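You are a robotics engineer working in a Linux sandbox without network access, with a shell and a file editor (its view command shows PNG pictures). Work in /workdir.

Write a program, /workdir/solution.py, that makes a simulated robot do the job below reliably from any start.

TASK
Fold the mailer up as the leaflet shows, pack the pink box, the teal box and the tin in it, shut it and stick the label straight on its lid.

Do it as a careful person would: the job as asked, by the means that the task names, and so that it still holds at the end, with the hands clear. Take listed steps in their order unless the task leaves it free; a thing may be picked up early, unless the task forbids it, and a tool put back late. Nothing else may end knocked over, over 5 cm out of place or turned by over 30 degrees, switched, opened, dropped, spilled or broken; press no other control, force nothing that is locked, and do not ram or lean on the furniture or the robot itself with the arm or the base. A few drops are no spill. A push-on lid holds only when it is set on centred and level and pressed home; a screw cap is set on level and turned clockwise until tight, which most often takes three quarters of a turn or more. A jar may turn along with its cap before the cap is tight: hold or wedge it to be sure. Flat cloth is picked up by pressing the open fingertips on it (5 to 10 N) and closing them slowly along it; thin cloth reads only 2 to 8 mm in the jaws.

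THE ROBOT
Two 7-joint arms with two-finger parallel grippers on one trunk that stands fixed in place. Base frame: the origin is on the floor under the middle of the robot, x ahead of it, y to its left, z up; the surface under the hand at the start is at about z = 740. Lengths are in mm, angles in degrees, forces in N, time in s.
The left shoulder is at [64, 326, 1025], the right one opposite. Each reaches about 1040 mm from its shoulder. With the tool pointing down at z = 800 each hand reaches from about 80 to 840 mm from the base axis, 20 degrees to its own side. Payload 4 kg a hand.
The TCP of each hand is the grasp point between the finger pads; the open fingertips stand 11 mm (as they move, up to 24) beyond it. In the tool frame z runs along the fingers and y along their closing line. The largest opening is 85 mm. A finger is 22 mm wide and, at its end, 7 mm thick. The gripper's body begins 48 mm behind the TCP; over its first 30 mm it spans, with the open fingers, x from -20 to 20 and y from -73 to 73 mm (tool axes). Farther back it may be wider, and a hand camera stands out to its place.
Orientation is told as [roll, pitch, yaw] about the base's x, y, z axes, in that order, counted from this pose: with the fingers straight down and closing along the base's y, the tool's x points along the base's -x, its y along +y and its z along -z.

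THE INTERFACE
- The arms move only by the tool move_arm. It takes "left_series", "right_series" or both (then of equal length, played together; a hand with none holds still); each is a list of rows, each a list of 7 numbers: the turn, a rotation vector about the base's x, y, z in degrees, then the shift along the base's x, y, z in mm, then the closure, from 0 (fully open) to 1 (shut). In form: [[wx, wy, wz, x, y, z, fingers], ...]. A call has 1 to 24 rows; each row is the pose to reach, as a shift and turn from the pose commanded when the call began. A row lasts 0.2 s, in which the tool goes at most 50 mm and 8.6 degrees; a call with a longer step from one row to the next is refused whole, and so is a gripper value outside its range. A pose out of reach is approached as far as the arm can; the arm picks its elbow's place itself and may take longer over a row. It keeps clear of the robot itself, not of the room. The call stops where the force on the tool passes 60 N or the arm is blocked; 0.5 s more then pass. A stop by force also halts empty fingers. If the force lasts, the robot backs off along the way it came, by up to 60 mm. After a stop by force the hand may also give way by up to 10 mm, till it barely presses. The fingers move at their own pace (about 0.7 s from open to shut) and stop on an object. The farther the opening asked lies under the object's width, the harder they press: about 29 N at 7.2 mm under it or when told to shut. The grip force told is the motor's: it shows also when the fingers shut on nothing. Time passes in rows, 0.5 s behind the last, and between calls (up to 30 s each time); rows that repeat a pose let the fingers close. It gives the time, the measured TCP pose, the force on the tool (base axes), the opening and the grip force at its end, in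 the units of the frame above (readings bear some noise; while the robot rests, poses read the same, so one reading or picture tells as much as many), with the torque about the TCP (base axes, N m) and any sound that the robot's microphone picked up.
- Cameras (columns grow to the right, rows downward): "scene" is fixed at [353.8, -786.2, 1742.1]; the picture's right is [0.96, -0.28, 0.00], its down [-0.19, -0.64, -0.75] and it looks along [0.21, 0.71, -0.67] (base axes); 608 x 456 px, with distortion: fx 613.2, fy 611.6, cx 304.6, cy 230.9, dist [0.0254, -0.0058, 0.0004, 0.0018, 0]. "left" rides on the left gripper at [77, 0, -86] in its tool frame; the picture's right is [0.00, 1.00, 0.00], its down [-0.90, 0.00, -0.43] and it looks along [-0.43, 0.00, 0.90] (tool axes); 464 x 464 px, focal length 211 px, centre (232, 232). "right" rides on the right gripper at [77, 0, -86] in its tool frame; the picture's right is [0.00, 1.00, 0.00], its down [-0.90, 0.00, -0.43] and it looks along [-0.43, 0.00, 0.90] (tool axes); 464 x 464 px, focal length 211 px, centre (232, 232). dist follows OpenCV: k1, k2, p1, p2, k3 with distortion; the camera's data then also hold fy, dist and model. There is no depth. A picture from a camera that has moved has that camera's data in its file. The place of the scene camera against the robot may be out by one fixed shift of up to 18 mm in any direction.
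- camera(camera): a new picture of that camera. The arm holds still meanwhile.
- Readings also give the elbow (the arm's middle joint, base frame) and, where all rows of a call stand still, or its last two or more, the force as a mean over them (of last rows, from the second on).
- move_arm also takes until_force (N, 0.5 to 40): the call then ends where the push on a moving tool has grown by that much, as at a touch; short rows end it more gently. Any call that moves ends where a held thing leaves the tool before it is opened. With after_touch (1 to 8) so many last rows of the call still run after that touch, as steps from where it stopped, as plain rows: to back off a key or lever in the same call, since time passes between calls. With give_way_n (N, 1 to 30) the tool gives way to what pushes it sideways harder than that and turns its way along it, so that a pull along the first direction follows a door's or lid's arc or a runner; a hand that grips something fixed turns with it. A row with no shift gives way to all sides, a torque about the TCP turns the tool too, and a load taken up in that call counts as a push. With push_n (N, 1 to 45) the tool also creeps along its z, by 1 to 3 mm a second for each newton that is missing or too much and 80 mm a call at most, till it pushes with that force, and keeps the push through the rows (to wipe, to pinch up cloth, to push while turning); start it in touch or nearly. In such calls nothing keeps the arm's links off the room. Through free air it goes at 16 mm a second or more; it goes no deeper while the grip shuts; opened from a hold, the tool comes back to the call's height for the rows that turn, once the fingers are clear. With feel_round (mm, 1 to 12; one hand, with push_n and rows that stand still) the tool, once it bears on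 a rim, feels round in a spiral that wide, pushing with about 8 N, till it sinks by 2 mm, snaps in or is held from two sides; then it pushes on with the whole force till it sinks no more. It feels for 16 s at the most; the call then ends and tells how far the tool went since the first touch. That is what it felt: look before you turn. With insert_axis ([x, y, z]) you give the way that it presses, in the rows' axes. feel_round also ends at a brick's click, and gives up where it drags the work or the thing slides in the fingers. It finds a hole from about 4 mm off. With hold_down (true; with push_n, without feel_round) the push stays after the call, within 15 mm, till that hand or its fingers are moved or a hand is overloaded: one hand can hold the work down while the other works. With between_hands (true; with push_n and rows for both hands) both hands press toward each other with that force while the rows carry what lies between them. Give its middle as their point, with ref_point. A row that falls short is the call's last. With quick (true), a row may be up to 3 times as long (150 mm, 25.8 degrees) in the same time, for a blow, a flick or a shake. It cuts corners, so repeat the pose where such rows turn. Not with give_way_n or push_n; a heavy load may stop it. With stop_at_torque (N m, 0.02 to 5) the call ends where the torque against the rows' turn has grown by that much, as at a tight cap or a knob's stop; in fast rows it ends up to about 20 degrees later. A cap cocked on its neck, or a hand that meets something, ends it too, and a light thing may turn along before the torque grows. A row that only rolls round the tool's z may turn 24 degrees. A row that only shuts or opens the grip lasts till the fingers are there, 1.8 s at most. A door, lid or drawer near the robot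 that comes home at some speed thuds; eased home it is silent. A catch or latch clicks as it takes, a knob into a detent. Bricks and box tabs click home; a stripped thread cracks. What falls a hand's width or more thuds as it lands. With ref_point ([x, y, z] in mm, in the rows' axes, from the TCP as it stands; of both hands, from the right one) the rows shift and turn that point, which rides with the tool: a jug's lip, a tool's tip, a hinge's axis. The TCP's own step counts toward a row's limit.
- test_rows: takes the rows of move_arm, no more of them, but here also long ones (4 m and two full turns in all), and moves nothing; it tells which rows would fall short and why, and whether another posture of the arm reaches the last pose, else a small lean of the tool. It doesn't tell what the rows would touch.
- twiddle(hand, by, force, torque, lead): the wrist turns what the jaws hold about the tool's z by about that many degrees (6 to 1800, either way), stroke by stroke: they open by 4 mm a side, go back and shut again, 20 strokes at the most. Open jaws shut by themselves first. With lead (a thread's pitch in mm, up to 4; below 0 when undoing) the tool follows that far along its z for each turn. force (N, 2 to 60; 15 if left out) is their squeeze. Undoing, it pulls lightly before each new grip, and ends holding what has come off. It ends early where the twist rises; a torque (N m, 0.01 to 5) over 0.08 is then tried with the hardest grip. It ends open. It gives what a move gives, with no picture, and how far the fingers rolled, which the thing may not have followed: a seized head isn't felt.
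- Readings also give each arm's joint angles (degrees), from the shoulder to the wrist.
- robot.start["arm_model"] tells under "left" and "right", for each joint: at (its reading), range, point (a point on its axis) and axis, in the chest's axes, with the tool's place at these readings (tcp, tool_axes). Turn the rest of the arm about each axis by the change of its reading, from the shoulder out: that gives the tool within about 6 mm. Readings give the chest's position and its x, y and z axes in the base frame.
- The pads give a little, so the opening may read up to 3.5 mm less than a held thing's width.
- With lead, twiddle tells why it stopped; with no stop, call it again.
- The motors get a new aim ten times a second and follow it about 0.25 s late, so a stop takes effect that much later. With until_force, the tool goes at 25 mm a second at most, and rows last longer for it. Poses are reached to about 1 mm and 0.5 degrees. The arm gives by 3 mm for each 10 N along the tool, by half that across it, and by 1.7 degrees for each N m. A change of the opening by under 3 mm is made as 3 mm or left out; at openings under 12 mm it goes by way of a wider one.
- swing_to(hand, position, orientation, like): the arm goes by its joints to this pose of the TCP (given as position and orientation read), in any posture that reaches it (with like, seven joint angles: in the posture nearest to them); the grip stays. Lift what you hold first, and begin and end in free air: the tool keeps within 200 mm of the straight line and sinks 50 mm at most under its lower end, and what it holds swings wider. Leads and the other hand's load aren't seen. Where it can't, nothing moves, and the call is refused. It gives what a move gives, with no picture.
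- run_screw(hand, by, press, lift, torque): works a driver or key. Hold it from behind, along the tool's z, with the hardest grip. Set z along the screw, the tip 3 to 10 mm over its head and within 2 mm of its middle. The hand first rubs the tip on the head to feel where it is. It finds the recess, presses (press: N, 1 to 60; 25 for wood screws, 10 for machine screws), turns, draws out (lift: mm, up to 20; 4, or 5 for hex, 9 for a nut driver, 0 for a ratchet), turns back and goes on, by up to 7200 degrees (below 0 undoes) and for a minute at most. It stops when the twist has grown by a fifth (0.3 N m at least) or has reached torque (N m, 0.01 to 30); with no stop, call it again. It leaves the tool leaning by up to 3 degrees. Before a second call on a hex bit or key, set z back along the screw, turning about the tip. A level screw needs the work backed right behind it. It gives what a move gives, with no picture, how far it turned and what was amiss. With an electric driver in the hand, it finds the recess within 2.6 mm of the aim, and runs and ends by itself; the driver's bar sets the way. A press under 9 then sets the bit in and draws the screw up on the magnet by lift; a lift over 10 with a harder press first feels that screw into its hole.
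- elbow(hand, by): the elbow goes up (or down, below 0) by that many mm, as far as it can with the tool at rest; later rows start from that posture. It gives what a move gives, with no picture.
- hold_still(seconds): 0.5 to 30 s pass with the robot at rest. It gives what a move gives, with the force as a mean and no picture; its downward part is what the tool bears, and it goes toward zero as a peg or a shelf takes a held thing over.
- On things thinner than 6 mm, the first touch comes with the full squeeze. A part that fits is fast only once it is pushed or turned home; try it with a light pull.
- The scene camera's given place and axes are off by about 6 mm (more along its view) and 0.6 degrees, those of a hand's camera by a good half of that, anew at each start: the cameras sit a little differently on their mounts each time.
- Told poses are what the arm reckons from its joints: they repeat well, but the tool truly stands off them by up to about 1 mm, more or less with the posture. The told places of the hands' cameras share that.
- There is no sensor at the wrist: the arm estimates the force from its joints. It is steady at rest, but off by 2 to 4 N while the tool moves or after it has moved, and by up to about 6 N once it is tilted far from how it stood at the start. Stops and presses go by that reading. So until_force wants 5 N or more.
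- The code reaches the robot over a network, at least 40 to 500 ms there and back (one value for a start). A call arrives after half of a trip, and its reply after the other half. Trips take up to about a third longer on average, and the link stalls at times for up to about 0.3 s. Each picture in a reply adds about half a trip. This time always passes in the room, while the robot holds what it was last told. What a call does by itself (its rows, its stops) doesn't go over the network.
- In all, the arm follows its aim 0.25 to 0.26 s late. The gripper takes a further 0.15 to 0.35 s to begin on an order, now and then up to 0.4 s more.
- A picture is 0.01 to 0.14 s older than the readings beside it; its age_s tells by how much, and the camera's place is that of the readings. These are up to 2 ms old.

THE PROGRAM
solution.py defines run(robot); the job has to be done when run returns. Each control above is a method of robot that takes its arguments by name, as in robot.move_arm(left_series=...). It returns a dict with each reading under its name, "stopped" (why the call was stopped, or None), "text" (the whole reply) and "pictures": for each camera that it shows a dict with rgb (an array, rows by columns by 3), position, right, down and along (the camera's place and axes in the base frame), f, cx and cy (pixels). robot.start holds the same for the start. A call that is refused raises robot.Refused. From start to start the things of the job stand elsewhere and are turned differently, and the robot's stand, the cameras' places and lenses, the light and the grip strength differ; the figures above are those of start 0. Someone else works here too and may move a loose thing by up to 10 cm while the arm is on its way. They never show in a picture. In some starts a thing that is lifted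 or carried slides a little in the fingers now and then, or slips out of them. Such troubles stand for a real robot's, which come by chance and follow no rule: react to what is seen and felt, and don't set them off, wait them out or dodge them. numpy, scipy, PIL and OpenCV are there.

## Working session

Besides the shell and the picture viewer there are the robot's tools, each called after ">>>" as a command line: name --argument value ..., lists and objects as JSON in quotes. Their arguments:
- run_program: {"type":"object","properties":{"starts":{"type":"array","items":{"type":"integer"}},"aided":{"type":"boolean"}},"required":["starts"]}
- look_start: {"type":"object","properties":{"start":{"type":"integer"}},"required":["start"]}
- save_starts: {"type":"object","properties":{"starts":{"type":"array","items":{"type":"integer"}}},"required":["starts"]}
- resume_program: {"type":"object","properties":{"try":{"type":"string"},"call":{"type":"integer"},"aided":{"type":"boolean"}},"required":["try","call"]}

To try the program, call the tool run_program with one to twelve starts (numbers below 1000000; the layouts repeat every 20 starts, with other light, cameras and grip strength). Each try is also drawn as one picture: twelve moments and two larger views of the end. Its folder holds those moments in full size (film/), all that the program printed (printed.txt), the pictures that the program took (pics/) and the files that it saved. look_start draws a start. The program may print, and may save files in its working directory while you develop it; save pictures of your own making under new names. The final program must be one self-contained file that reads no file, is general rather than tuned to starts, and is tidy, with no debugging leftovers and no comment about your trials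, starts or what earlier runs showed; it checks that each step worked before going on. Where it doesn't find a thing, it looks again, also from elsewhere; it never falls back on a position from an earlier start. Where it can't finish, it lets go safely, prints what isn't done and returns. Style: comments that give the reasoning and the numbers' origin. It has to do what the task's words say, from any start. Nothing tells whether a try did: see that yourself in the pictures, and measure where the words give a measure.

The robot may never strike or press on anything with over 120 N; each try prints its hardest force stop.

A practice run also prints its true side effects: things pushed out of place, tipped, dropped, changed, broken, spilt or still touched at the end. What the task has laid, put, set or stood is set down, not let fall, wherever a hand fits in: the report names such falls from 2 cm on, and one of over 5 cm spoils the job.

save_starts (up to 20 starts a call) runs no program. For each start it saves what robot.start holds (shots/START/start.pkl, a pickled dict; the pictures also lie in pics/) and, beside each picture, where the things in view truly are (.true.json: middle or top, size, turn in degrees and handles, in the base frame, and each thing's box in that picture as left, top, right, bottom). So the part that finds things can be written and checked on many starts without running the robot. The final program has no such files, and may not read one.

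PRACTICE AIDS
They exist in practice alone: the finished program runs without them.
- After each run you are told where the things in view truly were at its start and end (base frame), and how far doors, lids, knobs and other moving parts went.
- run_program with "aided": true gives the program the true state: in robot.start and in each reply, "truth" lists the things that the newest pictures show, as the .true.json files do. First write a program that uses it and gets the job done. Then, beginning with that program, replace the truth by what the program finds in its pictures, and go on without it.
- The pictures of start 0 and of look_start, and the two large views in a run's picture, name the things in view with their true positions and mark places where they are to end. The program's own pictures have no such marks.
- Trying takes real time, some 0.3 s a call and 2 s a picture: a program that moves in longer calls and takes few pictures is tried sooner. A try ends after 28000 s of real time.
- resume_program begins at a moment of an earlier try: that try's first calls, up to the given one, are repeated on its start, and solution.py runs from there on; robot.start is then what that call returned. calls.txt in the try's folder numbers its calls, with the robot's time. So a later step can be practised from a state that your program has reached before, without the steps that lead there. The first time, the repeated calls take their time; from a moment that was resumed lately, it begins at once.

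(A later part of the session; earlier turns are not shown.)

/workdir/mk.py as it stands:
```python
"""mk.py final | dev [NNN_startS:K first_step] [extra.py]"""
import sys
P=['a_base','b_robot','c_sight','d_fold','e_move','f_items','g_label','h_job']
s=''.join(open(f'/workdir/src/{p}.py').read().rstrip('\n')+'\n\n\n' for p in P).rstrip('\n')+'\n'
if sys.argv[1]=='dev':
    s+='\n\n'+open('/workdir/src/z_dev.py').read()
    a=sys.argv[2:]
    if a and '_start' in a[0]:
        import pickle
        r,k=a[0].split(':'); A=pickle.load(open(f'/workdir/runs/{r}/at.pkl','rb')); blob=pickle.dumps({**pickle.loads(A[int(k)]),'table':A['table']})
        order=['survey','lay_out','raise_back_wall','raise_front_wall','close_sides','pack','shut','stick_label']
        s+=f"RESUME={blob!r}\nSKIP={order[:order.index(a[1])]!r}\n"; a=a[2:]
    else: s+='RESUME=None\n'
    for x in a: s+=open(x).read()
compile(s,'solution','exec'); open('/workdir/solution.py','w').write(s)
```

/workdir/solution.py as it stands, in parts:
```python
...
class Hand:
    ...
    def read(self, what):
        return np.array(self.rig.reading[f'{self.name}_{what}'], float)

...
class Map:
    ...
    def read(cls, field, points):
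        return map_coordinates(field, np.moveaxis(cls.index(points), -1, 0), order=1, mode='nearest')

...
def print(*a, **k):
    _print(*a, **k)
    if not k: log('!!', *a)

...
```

```bash
cd /workdir && cat runs/105_start325/log.txt
```

```text
== pack () #0 t=627
pack the pink box #1
  pink box #3 575,354,-146 err 0.5,0.2,-0.5
!! While trying to pack the pink box: let go on purpose
  look #10 t=650 q=0.83 568,21,-89 err 1.7,-0.9,0.4  fw=99(90)
      pink [-61.   1.  15.] yaw 179 tilt 0 teal [-361.  105.   12.] yaw -28 tilt 0 tin [-337.  -82.   10.] yaw 82 tilt 0
slide the pink box inward #11
   swing right #13
   grip the front wall 2.8
   stop #17 stopped in row 2 (left hand): the force on the tool changed by as much as was asked; the commanded pose now lies on the row's line, as far along as the tool got []
  look #23 t=681 q=0.84 570,21,-89 err 2.1,-1.0,1.0  fw=99(90)
      pink [-42.   2.  15.] yaw 179 tilt 0 teal [-360.  107.   12.] yaw -28 tilt 0 tin [-338.  -81.   10.] yaw 82 tilt 0
pack the pink box #24
   grip the pink box 42.0
   grip the pink box 42.0
  look #33 t=702 q=0.84 571,18,-88 err 1.5,-0.3,0.2  fw=99(90)
      pink [46. 19. 15.] yaw 180 tilt 0 teal [-363.  107.   12.] yaw -28 tilt 0 tin [-341.  -81.   10.] yaw 82 tilt 0
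pack the teal box #34
  teal box #36 666,384,-28 err 0.5,1.4,-0.2
!! While trying to pack the teal box: let go on purpose
  look #43 t=723 q=0.81 571,18,-88 err 1.3,-0.7,0.2  fw=99(90)
      pink [46. 19. 15.] yaw 180 tilt 0 teal [-64.  16.  15.] yaw -88 tilt 0 tin [-341.  -80.   10.] yaw 82 tilt 0
slide the teal box inward #44
   grip the front wall 2.8
   stop #48 stopped in row 2 (left hand): the force on the tool changed by as much as was asked; the commanded pose now lies on the row's line, as far along as the tool got []
  look #54 t=749 q=0.82 573,19,-88 err 1.6,-1.3,0.6  fw=99(90)
      pink [46. 18. 15.] yaw -180 tilt 0 teal [-43.  16.  15.] yaw -88 tilt 0 tin [-341.  -80.   10.] yaw 82 tilt 0
pack the teal box #55
   grip the teal box 41.2
   grip the teal box 41.2
  look #64 t=770 q=0.81 573,23,-88 err 1.3,-1.0,0.1  fw=99(90)
      pink [47. 19. 15.] yaw 180 tilt 0 teal [-42.  19.  15.] yaw -87 tilt 0 tin [-336.  -83.   10.] yaw 82 tilt 0
pack the tin #65
  tin #67 479,355,82 err 2.4,1.1,10.2
!! While trying to pack the tin: let go on purpose
  look #74 t=790 q=0.83 573,23,-88 err 1.6,-1.2,0.1  fw=99(90)
      pink [47. 19. 15.] yaw 180 tilt 0 teal [-42.  19.  15.] yaw -87 tilt 0 tin [-59. -26.  13.] yaw 64 tilt 0
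slide the tin inward #75
   grip the front wall 2.8
   stop #79 stopped in row 2 (left hand): the force on the tool changed by as much as was asked; the commanded pose now lies on the row's line, as far along as the tool got []
  look #85 t=817 q=0.82 574,23,-88 err 2.0,-1.0,0.8  fw=99(90)
      pink [47. 19. 15.] yaw -180 tilt 0 teal [-43.  19.  15.] yaw -87 tilt 0 tin [-37. -26.  13.] yaw 64 tilt 0
pack the tin #86
   grip the tin 43.6
   grip the tin 43.6
   stop #92 stopped in row 1 (left hand): the force on the tool changed by as much as was asked; the commanded pose now lies on the row's line, as far along as the tool got []
  look #95 t=839 q=0.83 574,23,-88 err 2.1,-0.8,0.8  fw=99(90)
      pink [47. 20. 15.] yaw 180 tilt 0 teal [-43.  20.  15.] yaw -85 tilt 0 tin [ -2. -22.  13.] yaw 66 tilt 0
== shut () #95 t=839
  look #98 t=843 q=0.82 574,23,-88 err 1.7,0.9,0.4 
      pink [49. 20. 15.] yaw 180 tilt 0 teal [-41.  20.  15.] yaw -85 tilt 0 tin [ -0. -22.  13.] yaw 66 tilt 0
bend the wings in #98
   swing right #101
   grip a wing 2.8
   grip a wing 2.8
  look #111 t=892 q=0.94 577,24,-88 err -3.1,0.1,0.3  llw=72(68) rlw=68(67)
      pink [48. 24. 15.] yaw 179 tilt 0 teal [-42.  25.  15.] yaw -86 tilt 0 tin [ -1. -18.  13.] yaw 65 tilt 0
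crease the wings #111
  look #120 t=918 q=0.94 574,23,-87 err 0.1,0.6,0.5  llw=103(98) rlw=106(98)
      pink [48. 21. 15.] yaw -179 tilt 0 teal [-41.  20.  15.] yaw -84 tilt 0 tin [  0. -21.  13.] yaw 66 tilt 0
bend the tuck flap #120
   swing right #124
   grip the tuck flap 2.8
   stop #129 stopped in row 3 (left hand): the held thing left the tool; the commanded pose is now the measured one []
  look #133 t=953 q=0.91 576,22,-86 err 0.1,0.8,-0.2  tf=46(48) rlw=106(98)
      pink [48. 21. 15.] yaw -179 tilt 0 teal [-41.  21.  15.] yaw -84 tilt 0 tin [  0. -21.  13.] yaw 67 tilt 0
shut the lid #133
   stop #143 stopped in row 3 (left hand): the held thing left the tool; the commanded pose is now the measured one []
  look #147 t=988 q=0.93 577,22,-86 err 0.4,1.0,-0.4  l=89(91) tf=87(88) rlw=106(98)
      pink [48. 21. 15.] yaw -179 tilt 0 teal [-41.  20.  15.] yaw -84 tilt 0 tin [  1. -22.  13.] yaw 67 tilt 0
end 147 987.5
```

```bash
cd /workdir && cp -r src src_105 && python3 mk.py final && cp solution.py final_105.py && awk 'length>110{print FILENAME": "FNR": "length}' solution.py; python3 -m pyflakes solution.py 2>&1 | head; wc -l solution.py; python3 - <<'E'
import ast,re
s=open('/workdir/solution.py').read()
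t=ast.parse(s)
names=[n.name for n in ast.walk(t) if isinstance(n,(ast.FunctionDef,ast.ClassDef))]+[x.id for n in t.body if isinstance(n,ast.Assign) for x in ast.walk(n.targets[0]) if isinstance(x,ast.Name)]
print([n for n in set(names) if len(re.findall(r'\b'+n+r'\b',s))<2])
E
```

```text
python3.13: No module named pyflakes
1909 solution.py
[]
```

>>> run_program --starts '[330,331,332,333,334,335,336,337,338,339]'

```text
start 330: the program ran to its end; ended at 915 s after 351 calls; force stops 0; side effects: none; picture: runs/106_start330/film.png
truly, at the start (base frame, mm): mailer middle [628.0, 147.0, 741.0], turned 61.0 degrees; pink box middle [844.0, 204.0, 752.0], turned 7.0 degrees; mailer inside top [624.0, 149.0, 743.0], turned 61.0 degrees; teal box middle [853.0, 294.0, 752.0], turned -22.0 degrees; tin middle [638.0, 408.0, 750.0], turned 116.0 degrees; label middle [744.0, -327.0, 816.0], turned -88.0 degrees; mailer right lid wing middle [548.0, 305.0, 741.0], turned to 0.0 degrees (shut 90.0, open 0.0); mailer right back ear middle [619.0, 279.0, 741.0], turned to 0.0 degrees (shut 90.0, open 0.0); mailer lid middle [500.0, 218.0, 741.0], turned to -0.0 degrees (shut 90.0, open 0.0); mailer tuck flap middle [440.0, 252.0, 741.0], turned to -0.0 degrees (shut 90.0, open 0.0); mailer back wall middle [563.0, 183.0, 741.0], turned to -0.0 degrees (shut 90.0, open 0.0); mailer right outer wall middle [686.0, 250.0, 741.0], turned to -0.0 degrees (shut 90.0, open 0.0); mailer right wall top middle [699.0, 274.0, 741.0], turned to -0.0 degrees (shut 90.0, open 0.0); mailer right inner wall middle [712.0, 297.0, 741.0], turned to -0.0 degrees (shut 90.0, open 0.0); mailer left lid wing middle [451.0, 132.0, 741.0], turned to 0.0 degrees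 (shut 90.0, open 0.0); mailer right front ear middle [745.0, 208.0, 741.0], turned to -0.0 degrees (shut 90.0, open 0.0)
truly, at the end (base frame, mm): mailer middle [579.0, 30.0, 741.0], turned -89.0 degrees; mailer inside top [583.0, 30.0, 743.0], turned -89.0 degrees; label middle [581.0, 11.0, 790.0], turned -88.0 degrees; mailer left wall top middle [578.0, 120.0, 790.0], turned to 92.6 degrees (shut 90.0, open 0.0); mailer left outer wall middle [578.0, 124.0, 766.0], turned to 89.4 degrees (shut 90.0, open 0.0); mailer left inner wall middle [578.0, 116.0, 766.0], turned to 86.5 degrees (shut 90.0, open 0.0); mailer right wall top middle [581.0, -60.0, 791.0], turned to 90.0 degrees (shut 90.0, open 0.0); mailer right outer wall middle [581.0, -64.0, 766.0], turned to 89.4 degrees (shut 90.0, open 0.0); mailer right inner wall middle [581.0, -56.0, 767.0], turned to 89.1 degrees (shut 90.0, open 0.0); label feeder middle [797.0, -325.0, 777.0], turned -88.0 degrees; mailer lid middle [580.0, 30.0, 788.0], turned to 91.5 degrees (shut 90.0, open 0.0); mailer front wall middle [530.0, 29.0, 766.0], turned to 89.3 degrees (shut 90.0, open 0.0); mailer tuck flap middle [533.0, 29.0, 765.0], turned to 88.0 degrees (shut 90.0, open 0.0)
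truly, parts that move: mailer right lid wing turns from 90 (shut) to 0 (open) degrees: 0 at the start, -0.4 to 172 on the way, 96.5 at the end; mailer right back ear turns from 90 (shut) to 0 (open) degrees: 0 at the start, -76.4 to 145.1 on the way, 89.4 at the end; mailer lid turns from 90 (shut) to 0 (open) degrees: -0 at the start, -1.4 to 91.5 on the way, 91.5 at the end; mailer tuck flap turns from 90 (shut) to 0 (open) degrees: -0 at the start, -0 to 121 on the way, 88 at the end; mailer back wall turns from 90 (shut) to 0 (open) degrees: -0 at the start, -0.1 to 161.9 on the way, 91.3 at the end; mailer right outer wall turns from 90 (shut) to 0 (open) degrees: -0 at the start, -0 to 90.5 on the way, 89.4 at the end; mailer right wall top turns from 90 (shut) to 0 (open) degrees: -0 at the start, -0 to 98.3 on the way, 90 at the end; mailer right inner wall turns from 90 (shut) to 0 (open) degrees: -0 at the start, -0 to 109.6 on the way, 89.1 at the end
While trying to move the pink box aside: the left hand missed the pink box (its jaws read 0.0 mm)
The mailer is folded, packed, shut and labelled.

start 331: the program ran to its end; ended at 887 s after 330 calls; force stops 0; side effects: none; picture: runs/106_start331/film.png
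truly, at the start (base frame, mm): mailer middle [609.0, 4.0, 741.0], turned 141.0 degrees; pink box middle [760.0, 379.0, 752.0], turned -128.0 degrees; mailer inside top [607.0, 0.0, 743.0], turned 141.0 degrees; teal box middle [728.0, 299.0, 752.0], turned -11.0 degrees; tin middle [627.0, 429.0, 750.0], turned -160.0 degrees; label middle [641.0, -356.0, 816.0], turned -55.0 degrees; mailer right lid wing middle [439.0, -48.0, 741.0], turned to 0.0 degrees (shut 90.0, open 0.0); mailer right inner wall middle [476.0, 113.0, 741.0], turned to 0.0 degrees (shut 90.0, open 0.0); mailer lid middle [517.0, -110.0, 741.0], turned to -0.0 degrees (shut 90.0, open 0.0); mailer right front ear middle [569.0, 130.0, 741.0], turned to -0.0 degrees (shut 90.0, open 0.0); mailer tuck flap middle [473.0, -163.0, 741.0], turned to -0.0 degrees (shut 90.0, open 0.0); mailer right wall top middle [497.0, 96.0, 741.0], turned to 0.0 degrees (shut 90.0, open 0.0); mailer right back ear middle [478.0, 18.0, 741.0], turned to 0.0 degrees (shut 90.0, open 0.0); mailer back wall middle [563.0, -54.0, 741.0], turned to -0.0 degrees (shut 90.0, open 0.0); mailer right outer wall middle [518.0, 78.0, 741.0], turned to -0.0 degrees (shut 90.0, open 0.0); mailer left lid wing middle [593.0, -173.0, 741.0], turned to 0.0 degrees (shut 90.0, open 0.0)
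truly, at the end (base frame, mm): mailer middle [582.0, 38.0, 741.0], turned -88.0 degrees; mailer inside top [586.0, 38.0, 743.0], turned -88.0 degrees; label middle [585.0, 19.0, 790.0], turned -89.0 degrees; label feeder middle [684.0, -326.0, 777.0], turned -55.0 degrees; mailer left wall top middle [579.0, 128.0, 790.0], turned to 93.7 degrees (shut 90.0, open 0.0); mailer left outer wall middle [579.0, 132.0, 766.0], turned to 89.4 degrees (shut 90.0, open 0.0); mailer left inner wall middle [579.0, 125.0, 766.0], turned to 85.4 degrees (shut 90.0, open 0.0); mailer right wall top middle [585.0, -52.0, 790.0], turned to 93.2 degrees (shut 90.0, open 0.0); slotted strip middle [683.0, 560.0, 747.0], turned -90.0 degrees; mailer lid middle [583.0, 38.0, 788.0], turned to 91.5 degrees (shut 90.0, open 0.0); mailer right outer wall middle [585.0, -55.0, 766.0], turned to 89.4 degrees (shut 90.0, open 0.0); mailer front wall middle [532.0, 37.0, 766.0], turned to 89.3 degrees (shut 90.0, open 0.0); mailer tuck flap middle [535.0, 36.0, 765.0], turned to 88.0 degrees (shut 90.0, open 0.0); mailer right inner wall middle [585.0, -48.0, 766.0], turned to 86.0 degrees (shut 90.0, open 0.0); mailer right lid wing middle [585.0, -42.0, 771.0], turned to 96.3 degrees (shut 90.0, open 0.0)
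truly, parts that move: mailer right lid wing turns from 90 (shut) to 0 (open) degrees: 0 at the start, -0.4 to 172 on the way, 96.3 at the end; mailer right inner wall turns from 90 (shut) to 0 (open) degrees: 0 at the start, 0 to 109 on the way, 86 at the end; mailer lid turns from 90 (shut) to 0 (open) degrees: -0 at the start, -1.1 to 91.5 on the way, 91.5 at the end; mailer right front ear turns from 90 (shut) to 0 (open) degrees: -0 at the start, -75.3 to 152.8 on the way, 89.4 at the end; mailer tuck flap turns from 90 (shut) to 0 (open) degrees: -0 at the start, -0 to 118 on the way, 88 at the end; mailer right wall top turns from 90 (shut) to 0 (open) degrees: 0 at the start, 0 to 98.4 on the way, 93.2 at the end; mailer right back ear turns from 90 (shut) to 0 (open) degrees: 0 at the start, -76.7 to 140.8 on the way, 89.4 at the end; mailer back wall turns from 90 (shut) to 0 (open) degrees: -0 at the start, -0 to 162 on the way, 91.3 at the end
The mailer is folded, packed, shut and labelled.

start 332: the program ran to its end; ended at 969 s after 348 calls; force stops 0; side effects: none; picture: runs/106_start332/film.png
truly, at the start (base frame, mm): mailer middle [585.0, 36.0, 741.0], turned -120.0 degrees; pink box middle [586.0, 280.0, 752.0], turned 144.0 degrees; mailer inside top [588.0, 34.0, 743.0], turned -120.0 degrees; teal box middle [764.0, 126.0, 752.0], turned -19.0 degrees; tin middle [584.0, 374.0, 750.0], turned -92.0 degrees; label middle [476.0, -313.0, 816.0], turned -121.0 degrees; mailer left front ear middle [578.0, 169.0, 741.0], turned to -0.0 degrees (shut 90.0, open 0.0); mailer left wall top middle [658.0, 162.0, 741.0], turned to 0.0 degrees (shut 90.0, open 0.0); mailer left inner wall middle [672.0, 185.0, 741.0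], turned to 0.0 degrees (shut 90.0, open 0.0); mailer left outer wall middle [644.0, 138.0, 741.0], turned to -0.0 degrees (shut 90.0, open 0.0); mailer front wall middle [521.0, 73.0, 741.0], turned to 0.0 degrees (shut 90.0, open 0.0); mailer right inner wall middle [497.0, -113.0, 741.0], turned to 0.0 degrees (shut 90.0, open 0.0); mailer left back ear middle [703.0, 95.0, 741.0], turned to 0.0 degrees (shut 90.0, open 0.0); mailer right wall top middle [511.0, -90.0, 741.0], turned to 0.0 degrees (shut 90.0, open 0.0); mailer right outer wall middle [525.0, -66.0, 741.0], turned to -0.0 degrees (shut 90.0, open 0.0); mailer right front ear middle [466.0, -23.0, 741.0], turned to -0.0 degrees (shut 90.0, open 0.0)
truly, at the end (base frame, mm): mailer middle [575.0, 51.0, 741.0], turned -90.0 degrees; mailer inside top [579.0, 51.0, 743.0], turned -90.0 degrees; label middle [577.0, 31.0, 790.0], turned -91.0 degrees; label feeder middle [521.0, -341.0, 777.0], turned -121.0 degrees; mailer left wall top middle [575.0, 141.0, 791.0], turned to 90.0 degrees (shut 90.0, open 0.0); mailer left outer wall middle [575.0, 145.0, 766.0], turned to 89.4 degrees (shut 90.0, open 0.0); mailer left inner wall middle [575.0, 137.0, 767.0], turned to 89.2 degrees (shut 90.0, open 0.0); mailer lid middle [576.0, 51.0, 788.0], turned to 91.5 degrees (shut 90.0, open 0.0); mailer front wall middle [525.0, 51.0, 766.0], turned to 89.3 degrees (shut 90.0, open 0.0); mailer tuck flap middle [528.0, 51.0, 765.0], turned to 88.0 degrees (shut 90.0, open 0.0); mailer right wall top middle [575.0, -39.0, 791.0], turned to 89.4 degrees (shut 90.0, open 0.0); mailer right outer wall middle [575.0, -43.0, 766.0], turned to 89.4 degrees (shut 90.0, open 0.0); mailer right inner wall middle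 [575.0, -35.0, 767.0], turned to 89.8 degrees (shut 90.0, open 0.0); mailer right lid wing middle [576.0, -29.0, 771.0], turned to 96.6 degrees (shut 90.0, open 0.0); mailer back wall middle [624.0, 51.0, 766.0], turned to 91.3 degrees (shut 90.0, open 0.0)
truly, parts that move: mailer left front ear turns from 90 (shut) to 0 (open) degrees: -0 at the start, -77.8 to 147.2 on the way, 89.4 at the end; mailer left wall top turns from 90 (shut) to 0 (open) degrees: 0 at the start, -0.7 to 97.1 on the way, 90 at the end; mailer left inner wall turns from 90 (shut) to 0 (open) degrees: 0 at the start, 0 to 108.9 on the way, 89.2 at the end; mailer left outer wall turns from 90 (shut) to 0 (open) degrees: -0 at the start, -0.2 to 90.5 on the way, 89.4 at the end; mailer front wall turns from 90 (shut) to 0 (open) degrees: 0 at the start, -0.1 to 160.5 on the way, 89.3 at the end; mailer right inner wall turns from 90 (shut) to 0 (open) degrees: 0 at the start, 0 to 108.8 on the way, 89.8 at the end; mailer left back ear turns from 90 (shut) to 0 (open) degrees: 0 at the start, -76.2 to 140.2 on the way, 89.4 at the end; mailer right wall top turns from 90 (shut) to 0 (open) degrees: 0 at the start, 0 to 98.4 on the way, 89.4 at the end
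The mailer is folded, packed, shut and labelled.

start 333: the program ran to its end; ended at 850 s after 337 calls; force stops 0; side effects: none; picture: runs/106_start333/film.png
truly, at the start (base frame, mm): mailer middle [636.0, -76.0, 741.0], turned -111.0 degrees; pink box middle [657.0, 170.0, 752.0], turned -7.0 degrees; mailer inside top [640.0, -78.0, 743.0], turned -111.0 degrees; teal box middle [722.0, 283.0, 752.0], turned -92.0 degrees; tin middle [548.0, 275.0, 750.0], turned 72.0 degrees; label middle [580.0, -386.0, 816.0], turned -95.0 degrees; mailer right front ear middle [529.0, -154.0, 741.0], turned to -0.0 degrees (shut 90.0, open 0.0); mailer left front ear middle [608.0, 53.0, 741.0], turned to -0.0 degrees (shut 90.0, open 0.0); mailer right inner wall middle [575.0, -238.0, 741.0], turned to 0.0 degrees (shut 90.0, open 0.0); mailer right wall top middle [584.0, -213.0, 741.0], turned to 0.0 degrees (shut 90.0, open 0.0); mailer right outer wall middle [594.0, -187.0, 741.0], turned to -0.0 degrees (shut 90.0, open 0.0); mailer left inner wall middle [698.0, 85.0, 741.0], turned to 0.0 degrees (shut 90.0, open 0.0); mailer right back ear middle [664.0, -206.0, 741.0], turned to 0.0 degrees (shut 90.0, open 0.0); mailer front wall middle [567.0, -50.0, 741.0], turned to 0.0 degrees (shut 90.0, open 0.0); mailer left wall top middle [688.0, 60.0, 741.0], turned to 0.0 degrees (shut 90.0, open 0.0); mailer left outer wall middle [678.0, 34.0, 741.0], turned to -0.0 degrees (shut 90.0, open 0.0)
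truly, at the end (base frame, mm): mailer middle [576.0, 33.0, 741.0], turned -90.0 degrees; mailer inside top [580.0, 33.0, 743.0], turned -90.0 degrees; label middle [578.0, 16.0, 790.0], turned -90.0 degrees; label feeder middle [633.0, -391.0, 777.0], turned -95.0 degrees; mailer left wall top middle [577.0, 123.0, 790.0], turned to 93.6 degrees (shut 90.0, open 0.0); mailer left outer wall middle [577.0, 127.0, 766.0], turned to 89.4 degrees (shut 90.0, open 0.0); mailer left inner wall middle [577.0, 120.0, 766.0], turned to 85.6 degrees (shut 90.0, open 0.0); rose gold name plate middle [733.0, 462.0, 760.0], turned -90.0 degrees; mailer right wall top middle [575.0, -57.0, 790.0], turned to 93.5 degrees (shut 90.0, open 0.0); mailer right outer wall middle [575.0, -60.0, 766.0], turned to 89.4 degrees (shut 90.0, open 0.0); slotted strip middle [733.0, 510.0, 747.0], turned -90.0 degrees; mailer right inner wall middle [576.0, -53.0, 766.0], turned to 85.6 degrees (shut 90.0, open 0.0); mailer lid middle [577.0, 33.0, 788.0], turned to 91.5 degrees (shut 90.0, open 0.0); mailer right lid wing middle [576.0, -47.0, 771.0], turned to 96.5 degrees (shut 90.0, open 0.0); mailer front wall middle [526.0, 34.0, 766.0], turned to 89.2 degrees (shut 90.0, open 0.0); mailer tuck flap middle [529.0, 33.0, 765.0], turned to 88.0 degrees (shut 90.0, open 0.0)
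truly, parts that move: mailer right front ear turns from 90 (shut) to 0 (open) degrees: -0 at the start, -77.6 to 149.4 on the way, 89.4 at the end; mailer left front ear turns from 90 (shut) to 0 (open) degrees: -0 at the start, -77.8 to 146.4 on the way, 89.4 at the end; mailer right inner wall turns from 90 (shut) to 0 (open) degrees: 0 at the start, 0 to 109.4 on the way, 85.6 at the end; mailer right wall top turns from 90 (shut) to 0 (open) degrees: 0 at the start, 0 to 98.4 on the way, 93.5 at the end; mailer right outer wall turns from 90 (shut) to 0 (open) degrees: -0 at the start, -0 to 90.5 on the way, 89.4 at the end; mailer left inner wall turns from 90 (shut) to 0 (open) degrees: 0 at the start, 0 to 109.7 on the way, 85.6 at the end; mailer right back ear turns from 90 (shut) to 0 (open) degrees: 0 at the start, -76.4 to 143.8 on the way, 89.9 at the end; mailer front wall turns from 90 (shut) to 0 (open) degrees: 0 at the start, -0.4 to 160.5 on the way, 89.2 at the end
The mailer is folded, packed, shut and labelled.

start 334: the program ran to its end; ended at 972 s after 340 calls; force stops 0; side effects: none; picture: runs/106_start334/film.png
truly, at the start (base frame, mm): mailer middle [584.0, -49.0, 741.0], turned -100.0 degrees; pink box middle [716.0, 134.0, 752.0], turned -50.0 degrees; mailer inside top [588.0, -50.0, 743.0], turned -100.0 degrees; teal box middle [654.0, 346.0, 752.0], turned 8.0 degrees; tin middle [869.0, 175.0, 750.0], turned 27.0 degrees; label middle [603.0, -409.0, 816.0], turned -75.0 degrees; mailer right front ear middle [492.0, -146.0, 741.0], turned to -0.0 degrees (shut 90.0, open 0.0); mailer right wall top middle [558.0, -193.0, 741.0], turned to 0.0 degrees (shut 90.0, open 0.0); mailer right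 outer wall middle [563.0, -165.0, 741.0], turned to -0.0 degrees (shut 90.0, open 0.0); mailer right inner wall middle [553.0, -219.0, 741.0], turned to 0.0 degrees (shut 90.0, open 0.0); mailer right back ear middle [635.0, -172.0, 741.0], turned to 0.0 degrees (shut 90.0, open 0.0); mailer front wall middle [511.0, -36.0, 741.0], turned to 0.0 degrees (shut 90.0, open 0.0); mailer back wall middle [657.0, -62.0, 741.0], turned to -0.0 degrees (shut 90.0, open 0.0); mailer left front ear middle [532.0, 73.0, 741.0], turned to -0.0 degrees (shut 90.0, open 0.0); mailer left inner wall middle [614.0, 121.0, 741.0], turned to 0.0 degrees (shut 90.0, open 0.0); mailer left wall top middle [610.0, 94.0, 741.0], turned to 0.0 degrees (shut 90.0, open 0.0)
truly, at the end (base frame, mm): mailer middle [577.0, 31.0, 741.0], turned -89.0 degrees; mailer inside top [581.0, 31.0, 743.0], turned -89.0 degrees; label middle [579.0, 12.0, 790.0], turned -90.0 degrees; label feeder middle [654.0, -395.0, 777.0], turned -75.0 degrees; clear hood middle [633.0, 535.0, 768.0], turned -90.0 degrees; mailer left wall top middle [575.0, 122.0, 790.0], turned to 93.5 degrees (shut 90.0, open 0.0); mailer left outer wall middle [575.0, 125.0, 766.0], turned to 89.4 degrees (shut 90.0, open 0.0); mailer left inner wall middle [575.0, 118.0, 766.0], turned to 85.7 degrees (shut 90.0, open 0.0); mailer right wall top middle [579.0, -59.0, 790.0], turned to 90.6 degrees (shut 90.0, open 0.0); mailer right outer wall middle [579.0, -62.0, 766.0], turned to 89.4 degrees (shut 90.0, open 0.0); mailer right inner wall middle [579.0, -55.0, 767.0], turned to 88.6 degrees (shut 90.0, open 0.0); mailer right lid wing middle [579.0, -49.0, 771.0], turned to 96.6 degrees (shut 90.0, open 0.0); mailer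 lid middle [578.0, 31.0, 788.0], turned to 91.5 degrees (shut 90.0, open 0.0); rose gold name plate middle [783.0, 462.0, 760.0], turned -90.0 degrees; mailer front wall middle [527.0, 30.0, 766.0], turned to 89.2 degrees (shut 90.0, open 0.0); mailer tuck flap middle [530.0, 30.0, 765.0], turned to 88.0 degrees (shut 90.0, open 0.0)
truly, parts that move: mailer right front ear turns from 90 (shut) to 0 (open) degrees: -0 at the start, -77.8 to 151.4 on the way, 89.4 at the end; mailer right wall top turns from 90 (shut) to 0 (open) degrees: 0 at the start, 0 to 98.4 on the way, 90.6 at the end; mailer right outer wall turns from 90 (shut) to 0 (open) degrees: -0 at the start, -0 to 90.5 on the way, 89.4 at the end; mailer right inner wall turns from 90 (shut) to 0 (open) degrees: 0 at the start, 0 to 108.8 on the way, 88.6 at the end; mailer right back ear turns from 90 (shut) to 0 (open) degrees: 0 at the start, -76.8 to 145.1 on the way, 89.4 at the end; mailer front wall turns from 90 (shut) to 0 (open) degrees: 0 at the start, -0.8 to 160.5 on the way, 89.2 at the end; mailer back wall turns from 90 (shut) to 0 (open) degrees: -0 at the start, -0 to 162 on the way, 91.3 at the end; mailer left front ear turns from 90 (shut) to 0 (open) degrees: -0 at the start, -78 to 147.8 on the way, 89.4 at the end
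The mailer is folded, packed, shut and labelled.

start 335: the program ran to its end; ended at 891 s after 349 calls; force stops 0; side effects: none; picture: runs/106_start335/film.png
truly, at the start (base frame, mm): mailer middle [579.0, -150.0, 741.0], turned -108.0 degrees; pink box middle [760.0, 70.0, 752.0], turned -58.0 degrees; mailer inside top [583.0, -152.0, 743.0], turned -108.0 degrees; teal box middle [834.0, 167.0, 752.0], turned 173.0 degrees; tin middle [669.0, 129.0, 750.0], turned 115.0 degrees; label middle [773.0, -397.0, 816.0], turned -120.0 degrees; mailer right inner wall middle [525.0, -315.0, 741.0], turned to 0.0 degrees (shut 90.0, open 0.0); mailer right wall top middle [533.0, -289.0, 741.0], turned to 0.0 degrees (shut 90.0, open 0.0); mailer right outer wall middle [542.0, -262.0, 741.0], turned to -0.0 degrees (shut 90.0, open 0.0); mailer right back ear middle [613.0, -279.0, 741.0], turned to 0.0 degrees (shut 90.0, open 0.0); mailer right front ear middle [475.0, -233.0, 741.0], turned to -0.0 degrees (shut 90.0, open 0.0); mailer right lid wing middle [688.0, -291.0, 741.0], turned to 0.0 degrees (shut 90.0, open 0.0); mailer back wall middle [650.0, -174.0, 741.0], turned to -0.0 degrees (shut 90.0, open 0.0); mailer front wall middle [509.0, -127.0, 741.0], turned to 0.0 degrees (shut 90.0, open 0.0); mailer lid middle [718.0, -196.0, 741.0], turned to -0.0 degrees (shut 90.0, open 0.0); label feeder middle [818.0, -424.0, 777.0], turned -120.0 degrees
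truly, at the end (base frame, mm): mailer middle [571.0, -17.0, 741.0], turned -91.0 degrees; mailer inside top [575.0, -17.0, 743.0], turned -91.0 degrees; label middle [573.0, -37.0, 790.0], turned -92.0 degrees; clear hood middle [583.0, 485.0, 768.0], turned -90.0 degrees; mailer right wall top middle [569.0, -108.0, 790.0], turned to 91.9 degrees (shut 90.0, open 0.0); mailer right outer wall middle [569.0, -111.0, 766.0], turned to 89.4 degrees (shut 90.0, open 0.0); mailer right inner wall middle [569.0, -104.0, 767.0], turned to 87.2 degrees (shut 90.0, open 0.0); mailer right lid wing middle [570.0, -97.0, 771.0], turned to 98.4 degrees (shut 90.0, open 0.0); mailer left wall top middle [574.0, 73.0, 790.0], turned to 93.7 degrees (shut 90.0, open 0.0); slotted strip middle [733.0, 460.0, 747.0], turned -90.0 degrees; mailer left outer wall middle [574.0, 76.0, 766.0], turned to 89.4 degrees (shut 90.0, open 0.0); mailer left inner wall middle [574.0, 69.0, 766.0], turned to 85.4 degrees (shut 90.0, open 0.0); mailer lid middle [572.0, -17.0, 788.0], turned to 91.5 degrees (shut 90.0, open 0.0); mailer front wall middle [522.0, -16.0, 766.0], turned to 89.2 degrees (shut 90.0, open 0.0); label feeder middle [819.0, -424.0, 777.0], turned -121.0 degrees; mailer tuck flap middle [525.0, -16.0, 765.0], turned to 88.0 degrees (shut 90.0, open 0.0)
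truly, parts that move: mailer right inner wall turns from 90 (shut) to 0 (open) degrees: 0 at the start, 0 to 109.4 on the way, 87.2 at the end; mailer right wall top turns from 90 (shut) to 0 (open) degrees: 0 at the start, 0 to 98.3 on the way, 91.9 at the end; mailer right outer wall turns from 90 (shut) to 0 (open) degrees: -0 at the start, -0 to 90.5 on the way, 89.4 at the end; mailer right back ear turns from 90 (shut) to 0 (open) degrees: 0 at the start, -77.4 to 146.9 on the way, 90 at the end; mailer right front ear turns from 90 (shut) to 0 (open) degrees: -0 at the start, -77.5 to 152.3 on the way, 89.4 at the end; mailer right lid wing turns from 90 (shut) to 0 (open) degrees: 0 at the start, -0.1 to 172 on the way, 98.4 at the end; mailer back wall turns from 90 (shut) to 0 (open) degrees: -0 at the start, -0 to 162.2 on the way, 91.3 at the end; mailer front wall turns from 90 (shut) to 0 (open) degrees: 0 at the start, -0.3 to 160.4 on the way, 89.2 at the end
The mailer is folded, packed, shut and labelled.

start 336: the program ran to its end; ended at 957 s after 337 calls; force stops 0; side effects: none; picture: runs/106_start336/film.png
truly, at the start (base frame, mm): mailer middle [603.0, -157.0, 741.0], turned -113.0 degrees; pink box middle [615.0, 128.0, 752.0], turned 86.0 degrees; mailer inside top [607.0, -159.0, 743.0], turned -113.0 degrees; teal box middle [767.0, 229.0, 752.0], turned 98.0 degrees; tin middle [566.0, 347.0, 750.0], turned 155.0 degrees; label middle [709.0, -400.0, 816.0], turned -114.0 degrees; mailer right front ear middle [493.0, -231.0, 741.0], turned to -0.0 degrees (shut 90.0, open 0.0); mailer right wall top middle [546.0, -292.0, 741.0], turned to 0.0 degrees (shut 90.0, open 0.0); mailer right outer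 wall middle [557.0, -266.0, 741.0], turned to -0.0 degrees (shut 90.0, open 0.0); mailer right inner wall middle [536.0, -316.0, 741.0], turned to 0.0 degrees (shut 90.0, open 0.0); mailer front wall middle [535.0, -128.0, 741.0], turned to 0.0 degrees (shut 90.0, open 0.0); mailer right back ear middle [627.0, -288.0, 741.0], turned to 0.0 degrees (shut 90.0, open 0.0); mailer back wall middle [671.0, -186.0, 741.0], turned to -0.0 degrees (shut 90.0, open 0.0); mailer right lid wing middle [700.0, -306.0, 741.0], turned to 0.0 degrees (shut 90.0, open 0.0); mailer left front ear middle [579.0, -27.0, 741.0], turned to -0.0 degrees (shut 90.0, open 0.0); mailer lid middle [738.0, -214.0, 741.0], turned to -0.0 degrees (shut 90.0, open 0.0)
truly, at the end (base frame, mm): mailer middle [578.0, 13.0, 741.0], turned -88.0 degrees; mailer inside top [582.0, 13.0, 743.0], turned -88.0 degrees; label middle [583.0, -7.0, 790.0], turned -88.0 degrees; clear hood middle [583.0, 535.0, 768.0], turned -90.0 degrees; mailer left wall top middle [574.0, 103.0, 790.0], turned to 93.4 degrees (shut 90.0, open 0.0); mailer left outer wall middle [574.0, 106.0, 766.0], turned to 89.4 degrees (shut 90.0, open 0.0); mailer left inner wall middle [574.0, 99.0, 766.0], turned to 85.7 degrees (shut 90.0, open 0.0); mailer right wall top middle [582.0, -77.0, 790.0], turned to 93.4 degrees (shut 90.0, open 0.0); label feeder middle [757.0, -422.0, 777.0], turned -114.0 degrees; rose gold name plate middle [733.0, 462.0, 760.0], turned -90.0 degrees; mailer right outer wall middle [582.0, -81.0, 766.0], turned to 89.4 degrees (shut 90.0, open 0.0); mailer right inner wall middle [582.0, -74.0, 766.0], turned to 85.8 degrees (shut 90.0, open 0.0); white gold name plate middle [733.0, 510.0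, 760.0], turned -90.0 degrees; mailer right lid wing middle [582.0, -67.0, 771.0], turned to 97.1 degrees (shut 90.0, open 0.0); slotted strip middle [733.0, 510.0, 747.0], turned -90.0 degrees; yellow gold name plate middle [733.0, 558.0, 760.0], turned -90.0 degrees
truly, parts that move: mailer right front ear turns from 90 (shut) to 0 (open) degrees: -0 at the start, -77.9 to 151.5 on the way, 89.4 at the end; mailer right wall top turns from 90 (shut) to 0 (open) degrees: 0 at the start, 0 to 98.4 on the way, 93.4 at the end; mailer right outer wall turns from 90 (shut) to 0 (open) degrees: -0 at the start, -0 to 90.5 on the way, 89.4 at the end; mailer right inner wall turns from 90 (shut) to 0 (open) degrees: 0 at the start, 0 to 109.3 on the way, 85.8 at the end; mailer front wall turns from 90 (shut) to 0 (open) degrees: 0 at the start, 0 to 160.6 on the way, 89.3 at the end; mailer right back ear turns from 90 (shut) to 0 (open) degrees: 0 at the start, -76.9 to 143 on the way, 89.4 at the end; mailer back wall turns from 90 (shut) to 0 (open) degrees: -0 at the start, -0 to 162.1 on the way, 91.3 at the end; mailer right lid wing turns from 90 (shut) to 0 (open) degrees: 0 at the start, -0.2 to 172 on the way, 97.1 at the end
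The mailer is folded, packed, shut and labelled.

start 337: the program ran to its end; ended at 952 s after 347 calls; force stops 0; side effects: none; picture: runs/106_start337/film.png
truly, at the start (base frame, mm): mailer middle [581.0, -15.0, 741.0], turned -123.0 degrees; pink box middle [765.0, 114.0, 752.0], turned -80.0 degrees; mailer inside top [585.0, -17.0, 743.0], turned -123.0 degrees; teal box middle [520.0, 228.0, 752.0], turned -139.0 degrees; tin middle [724.0, 270.0, 750.0], turned 19.0 degrees; label middle [579.0, -416.0, 816.0], turned -95.0 degrees; mailer left front ear middle [580.0, 118.0, 741.0], turned to -0.0 degrees (shut 90.0, open 0.0); mailer right wall top middle [503.0, -138.0, 741.0], turned to 0.0 degrees (shut 90.0, open 0.0); mailer right outer wall middle [518.0, -114.0, 741.0], turned to -0.0 degrees (shut 90.0, open 0.0); mailer right inner wall middle [488.0, -160.0, 741.0], turned to 0.0 degrees (shut 90.0, open 0.0); mailer right back ear middle [582.0, -147.0, 741.0], turned to 0.0 degrees (shut 90.0, open 0.0); mailer front wall middle [519.0, 25.0, 741.0], turned to 0.0 degrees (shut 90.0, open 0.0); mailer left wall top middle [660.0, 108.0, 741.0], turned to 0.0 degrees (shut 90.0, open 0.0); mailer left inner wall middle [674.0, 131.0, 741.0], turned to 0.0 degrees (shut 90.0, open 0.0); mailer right front ear middle [460.0, -69.0, 741.0], turned to -0.0 degrees (shut 90.0, open 0.0); mailer left outer wall middle [645.0, 85.0, 741.0], turned to -0.0 degrees (shut 90.0, open 0.0)
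truly, at the end (base frame, mm): mailer middle [575.0, 32.0, 741.0], turned -87.0 degrees; mailer inside top [579.0, 32.0, 743.0], turned -87.0 degrees; label middle [581.0, 13.0, 790.0], turned -87.0 degrees; label feeder middle [632.0, -420.0, 777.0], turned -95.0 degrees; clear hood middle [583.0, 535.0, 768.0], turned -90.0 degrees; mailer left wall top middle [570.0, 122.0, 790.0], turned to 90.8 degrees (shut 90.0, open 0.0); mailer left outer wall middle [570.0, 125.0, 766.0], turned to 89.4 degrees (shut 90.0, open 0.0); mailer left inner wall middle [571.0, 118.0, 767.0], turned to 88.4 degrees (shut 90.0, open 0.0); mailer right wall top middle [579.0, -59.0, 790.0], turned to 92.1 degrees (shut 90.0, open 0.0); mailer right outer wall middle [579.0, -62.0, 766.0], turned to 89.4 degrees (shut 90.0, open 0.0); slotted strip middle [733.0, 510.0, 747.0], turned -90.0 degrees; mailer right inner wall middle [579.0, -55.0, 767.0], turned to 87.1 degrees (shut 90.0, open 0.0); mailer right lid wing middle [579.0, -48.0, 771.0], turned to 97.5 degrees (shut 90.0, open 0.0); mailer lid middle [575.0, 32.0, 788.0], turned to 91.5 degrees (shut 90.0, open 0.0); yellow gold name plate middle [733.0, 558.0, 760.0], turned -90.0 degrees; mailer front wall middle [525.0, 29.0, 766.0], turned to 89.3 degrees (shut 90.0, open 0.0)
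truly, parts that move: mailer left front ear turns from 90 (shut) to 0 (open) degrees: -0 at the start, -77.9 to 147 on the way, 89.4 at the end; mailer right wall top turns from 90 (shut) to 0 (open) degrees: 0 at the start, 0 to 98.4 on the way, 92.1 at the end; mailer right outer wall turns from 90 (shut) to 0 (open) degrees: -0 at the start, -0 to 90.5 on the way, 89.4 at the end; mailer right inner wall turns from 90 (shut) to 0 (open) degrees: 0 at the start, 0 to 109.2 on the way, 87.1 at the end; mailer right back ear turns from 90 (shut) to 0 (open) degrees: 0 at the start, -77.1 to 144 on the way, 89.4 at the end; mailer front wall turns from 90 (shut) to 0 (open) degrees: 0 at the start, -0.3 to 160.5 on the way, 89.3 at the end; mailer left wall top turns from 90 (shut) to 0 (open) degrees: 0 at the start, -0.7 to 98.2 on the way, 90.8 at the end; mailer left inner wall turns from 90 (shut) to 0 (open) degrees: 0 at the start, 0 to 109.2 on the way, 88.4 at the end
The mailer is folded, packed, shut and labelled.

start 338: the program ran to its end; ended at 933 s after 326 calls; force stops 0; side effects: none; picture: runs/106_start338/film.png
truly, at the start (base frame, mm): mailer middle [630.0, -2.0, 741.0], turned -86.0 degrees; pink box middle [584.0, 373.0, 752.0], turned -131.0 degrees; mailer inside top [634.0, -2.0, 743.0], turned -86.0 degrees; teal box middle [775.0, 326.0, 752.0], turned -16.0 degrees; tin middle [676.0, 306.0, 750.0], turned -158.0 degrees; label middle [673.0, -331.0, 816.0], turned -74.0 degrees; mailer left inner wall middle [618.0, 170.0, 741.0], turned to 0.0 degrees (shut 90.0, open 0.0); mailer left wall top middle [620.0, 143.0, 741.0], turned to 0.0 degrees (shut 90.0, open 0.0); mailer right front ear middle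 [565.0, -118.0, 741.0], turned to -0.0 degrees (shut 90.0, open 0.0); mailer left front ear middle [550.0, 103.0, 741.0], turned to -0.0 degrees (shut 90.0, open 0.0); mailer front wall middle [556.0, -7.0, 741.0], turned to 0.0 degrees (shut 90.0, open 0.0); mailer left outer wall middle [622.0, 115.0, 741.0], turned to -0.0 degrees (shut 90.0, open 0.0); mailer right outer wall middle [638.0, -120.0, 741.0], turned to -0.0 degrees (shut 90.0, open 0.0); mailer right wall top middle [640.0, -148.0, 741.0], turned to 0.0 degrees (shut 90.0, open 0.0); mailer left back ear middle [695.0, 114.0, 741.0], turned to 0.0 degrees (shut 90.0, open 0.0); mailer right inner wall middle [642.0, -175.0, 741.0], turned to 0.0 degrees (shut 90.0, open 0.0)
truly, at the end (base frame, mm): mailer middle [576.0, 38.0, 741.0], turned -90.0 degrees; mailer inside top [580.0, 38.0, 743.0], turned -90.0 degrees; label middle [579.0, 21.0, 790.0], turned -90.0 degrees; mailer left wall top middle [576.0, 128.0, 790.0], turned to 93.5 degrees (shut 90.0, open 0.0); mailer left outer wall middle [576.0, 132.0, 766.0], turned to 89.4 degrees (shut 90.0, open 0.0); label feeder middle [724.0, -316.0, 777.0], turned -74.0 degrees; mailer left inner wall middle [576.0, 124.0, 766.0], turned to 85.6 degrees (shut 90.0, open 0.0); mailer right wall top middle [577.0, -52.0, 790.0], turned to 93.7 degrees (shut 90.0, open 0.0); clear hood middle [633.0, 635.0, 768.0], turned -90.0 degrees; mailer lid middle [577.0, 38.0, 788.0], turned to 91.5 degrees (shut 90.0, open 0.0); mailer right outer wall middle [577.0, -55.0, 766.0], turned to 89.4 degrees (shut 90.0, open 0.0); mailer front wall middle [526.0, 38.0, 766.0], turned to 89.2 degrees (shut 90.0, open 0.0); mailer tuck flap middle [529.0, 38.0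, 765.0], turned to 88.0 degrees (shut 90.0, open 0.0); mailer right inner wall middle [577.0, -48.0, 766.0], turned to 85.5 degrees (shut 90.0, open 0.0); mailer right lid wing middle [577.0, -42.0, 771.0], turned to 97.1 degrees (shut 90.0, open 0.0); mailer back wall middle [625.0, 38.0, 766.0], turned to 91.3 degrees (shut 90.0, open 0.0)
truly, parts that move: mailer left inner wall turns from 90 (shut) to 0 (open) degrees: 0 at the start, 0 to 109.2 on the way, 85.6 at the end; mailer left wall top turns from 90 (shut) to 0 (open) degrees: 0 at the start, -0.6 to 98 on the way, 93.5 at the end; mailer right front ear turns from 90 (shut) to 0 (open) degrees: -0 at the start, -78.2 to 148.3 on the way, 89.4 at the end; mailer left front ear turns from 90 (shut) to 0 (open) degrees: -0 at the start, -78.3 to 149.4 on the way, 89.4 at the end; mailer front wall turns from 90 (shut) to 0 (open) degrees: 0 at the start, -1.5 to 160.6 on the way, 89.2 at the end; mailer left outer wall turns from 90 (shut) to 0 (open) degrees: -0 at the start, -0 to 90.5 on the way, 89.4 at the end; mailer right outer wall turns from 90 (shut) to 0 (open) degrees: -0 at the start, -0 to 90.5 on the way, 89.4 at the end; mailer right wall top turns from 90 (shut) to 0 (open) degrees: 0 at the start, 0 to 98.5 on the way, 93.7 at the end
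The mailer is folded, packed, shut and labelled.

start 339: the program ran to its end; ended at 775 s after 259 calls; force stops 0; side effects: none; picture: runs/106_start339/film.png
truly, at the start (base frame, mm): mailer middle [622.0, -50.0, 741.0], turned -116.0 degrees; pink box middle [642.0, 189.0, 752.0], turned -85.0 degrees; mailer inside top [625.0, -52.0, 743.0], turned -116.0 degrees; teal box middle [688.0, 360.0, 752.0], turned -120.0 degrees; tin middle [738.0, 207.0, 750.0], turned 164.0 degrees; label middle [664.0, -349.0, 816.0], turned -69.0 degrees; mailer right inner wall middle [545.0, -205.0, 741.0], turned to 0.0 degrees (shut 90.0, open 0.0); mailer right wall top middle [557.0, -181.0, 741.0], turned to 0.0 degrees (shut 90.0, open 0.0); mailer right outer wall middle [569.0, -156.0, 741.0], turned to -0.0 degrees (shut 90.0, open 0.0); mailer right front ear middle [507.0, -118.0, 741.0], turned to -0.0 degrees (shut 90.0, open 0.0); mailer right back ear middle [637.0, -182.0, 741.0], turned to 0.0 degrees (shut 90.0, open 0.0); mailer front wall middle [556.0, -18.0, 741.0], turned to 0.0 degrees (shut 90.0, open 0.0); mailer right lid wing middle [709.0, -205.0, 741.0], turned to 0.0 degrees (shut 90.0, open 0.0); mailer back wall middle [688.0, -84.0, 741.0], turned to -0.0 degrees (shut 90.0, open 0.0); label feeder middle [713.0, -330.0, 777.0], turned -69.0 degrees; mailer lid middle [753.0, -116.0, 741.0], turned to -0.0 degrees (shut 90.0, open 0.0)
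truly, at the end (base frame, mm): mailer middle [579.0, 27.0, 741.0], turned -88.0 degrees; pink box middle [760.0, 294.0, 752.0], turned -86.0 degrees; mailer inside top [583.0, 27.0, 743.0], turned -88.0 degrees; teal box middle [688.0, 360.0, 752.0], turned -120.0 degrees; tin middle [784.0, 385.0, 750.0], turned 163.0 degrees; label middle [664.0, -349.0, 816.0], turned -69.0 degrees; mailer left lid wing middle [625.0, 128.0, 839.0], turned to 0.0 degrees (shut 90.0, open 0.0); label feeder middle [713.0, -330.0, 777.0], turned -69.0 degrees; mailer left wall top middle [576.0, 117.0, 790.0], turned to 92.7 degrees (shut 90.0, open 0.0); mailer left outer wall middle [576.0, 120.0, 766.0], turned to 89.4 degrees (shut 90.0, open 0.0); mailer left inner wall middle [576.0, 113.0, 766.0], turned to 86.5 degrees (shut 90.0, open 0.0); clear hood middle [633.0, 585.0, 768.0], turned -90.0 degrees; mailer right lid wing middle [633.0, -70.0, 839.0], turned to 0.0 degrees (shut 90.0, open 0.0); mailer tuck flap middle [630.0, 29.0, 907.0], turned to 0.1 degrees (shut 90.0, open 0.0); mailer right wall top middle [585.0, -113.0, 749.0], turned to 123.3 degrees (shut 90.0, open 0.0); mailer right inner wall middle [584.0, -87.0, 752.0], turned to 50.7 degrees (shut 90.0, open 0.0)
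truly, parts that move: mailer right inner wall turns from 90 (shut) to 0 (open) degrees: 0 at the start, -18 to 127 on the way, 50.7 at the end; mailer right wall top turns from 90 (shut) to 0 (open) degrees: 0 at the start, -0.4 to 157.4 on the way, 123.3 at the end; mailer right outer wall turns from 90 (shut) to 0 (open) degrees: -0 at the start, -0 to 90.7 on the way, 5.2 at the end; mailer right front ear turns from 90 (shut) to 0 (open) degrees: -0 at the start, -76.8 to 150.3 on the way, 94.8 at the end; mailer right back ear turns from 90 (shut) to 0 (open) degrees: 0 at the start, -76.5 to 143.9 on the way, 94.8 at the end; mailer front wall turns from 90 (shut) to 0 (open) degrees: 0 at the start, -1.2 to 160.2 on the way, 89.2 at the end; mailer right lid wing turns from 90 (shut) to 0 (open) degrees: 0 at the start, 0 to 0.1 on the way, 0 at the end; mailer back wall turns from 90 (shut) to 0 (open) degrees: -0 at the start, -0 to 161.9 on the way, 89.8 at the end
While trying to move the tin aside: the left hand missed the tin (its jaws read 0.0 mm)
While trying to roll the side wall: the right hand missed the inner wall (its jaws read 35.2 mm)
While trying to roll the side wall: the right hand missed the inner wall (its jaws read 3.2 mm)
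While trying to roll the side wall: the right hand missed the inner wall (its jaws read 3.2 mm)
While trying to roll the side wall: the right hand missed the inner wall (its jaws read 3.2 mm)
Stopped: could not roll the side wall. Not done: close the sides, pack the things, shut the lid, stick the label on.
```

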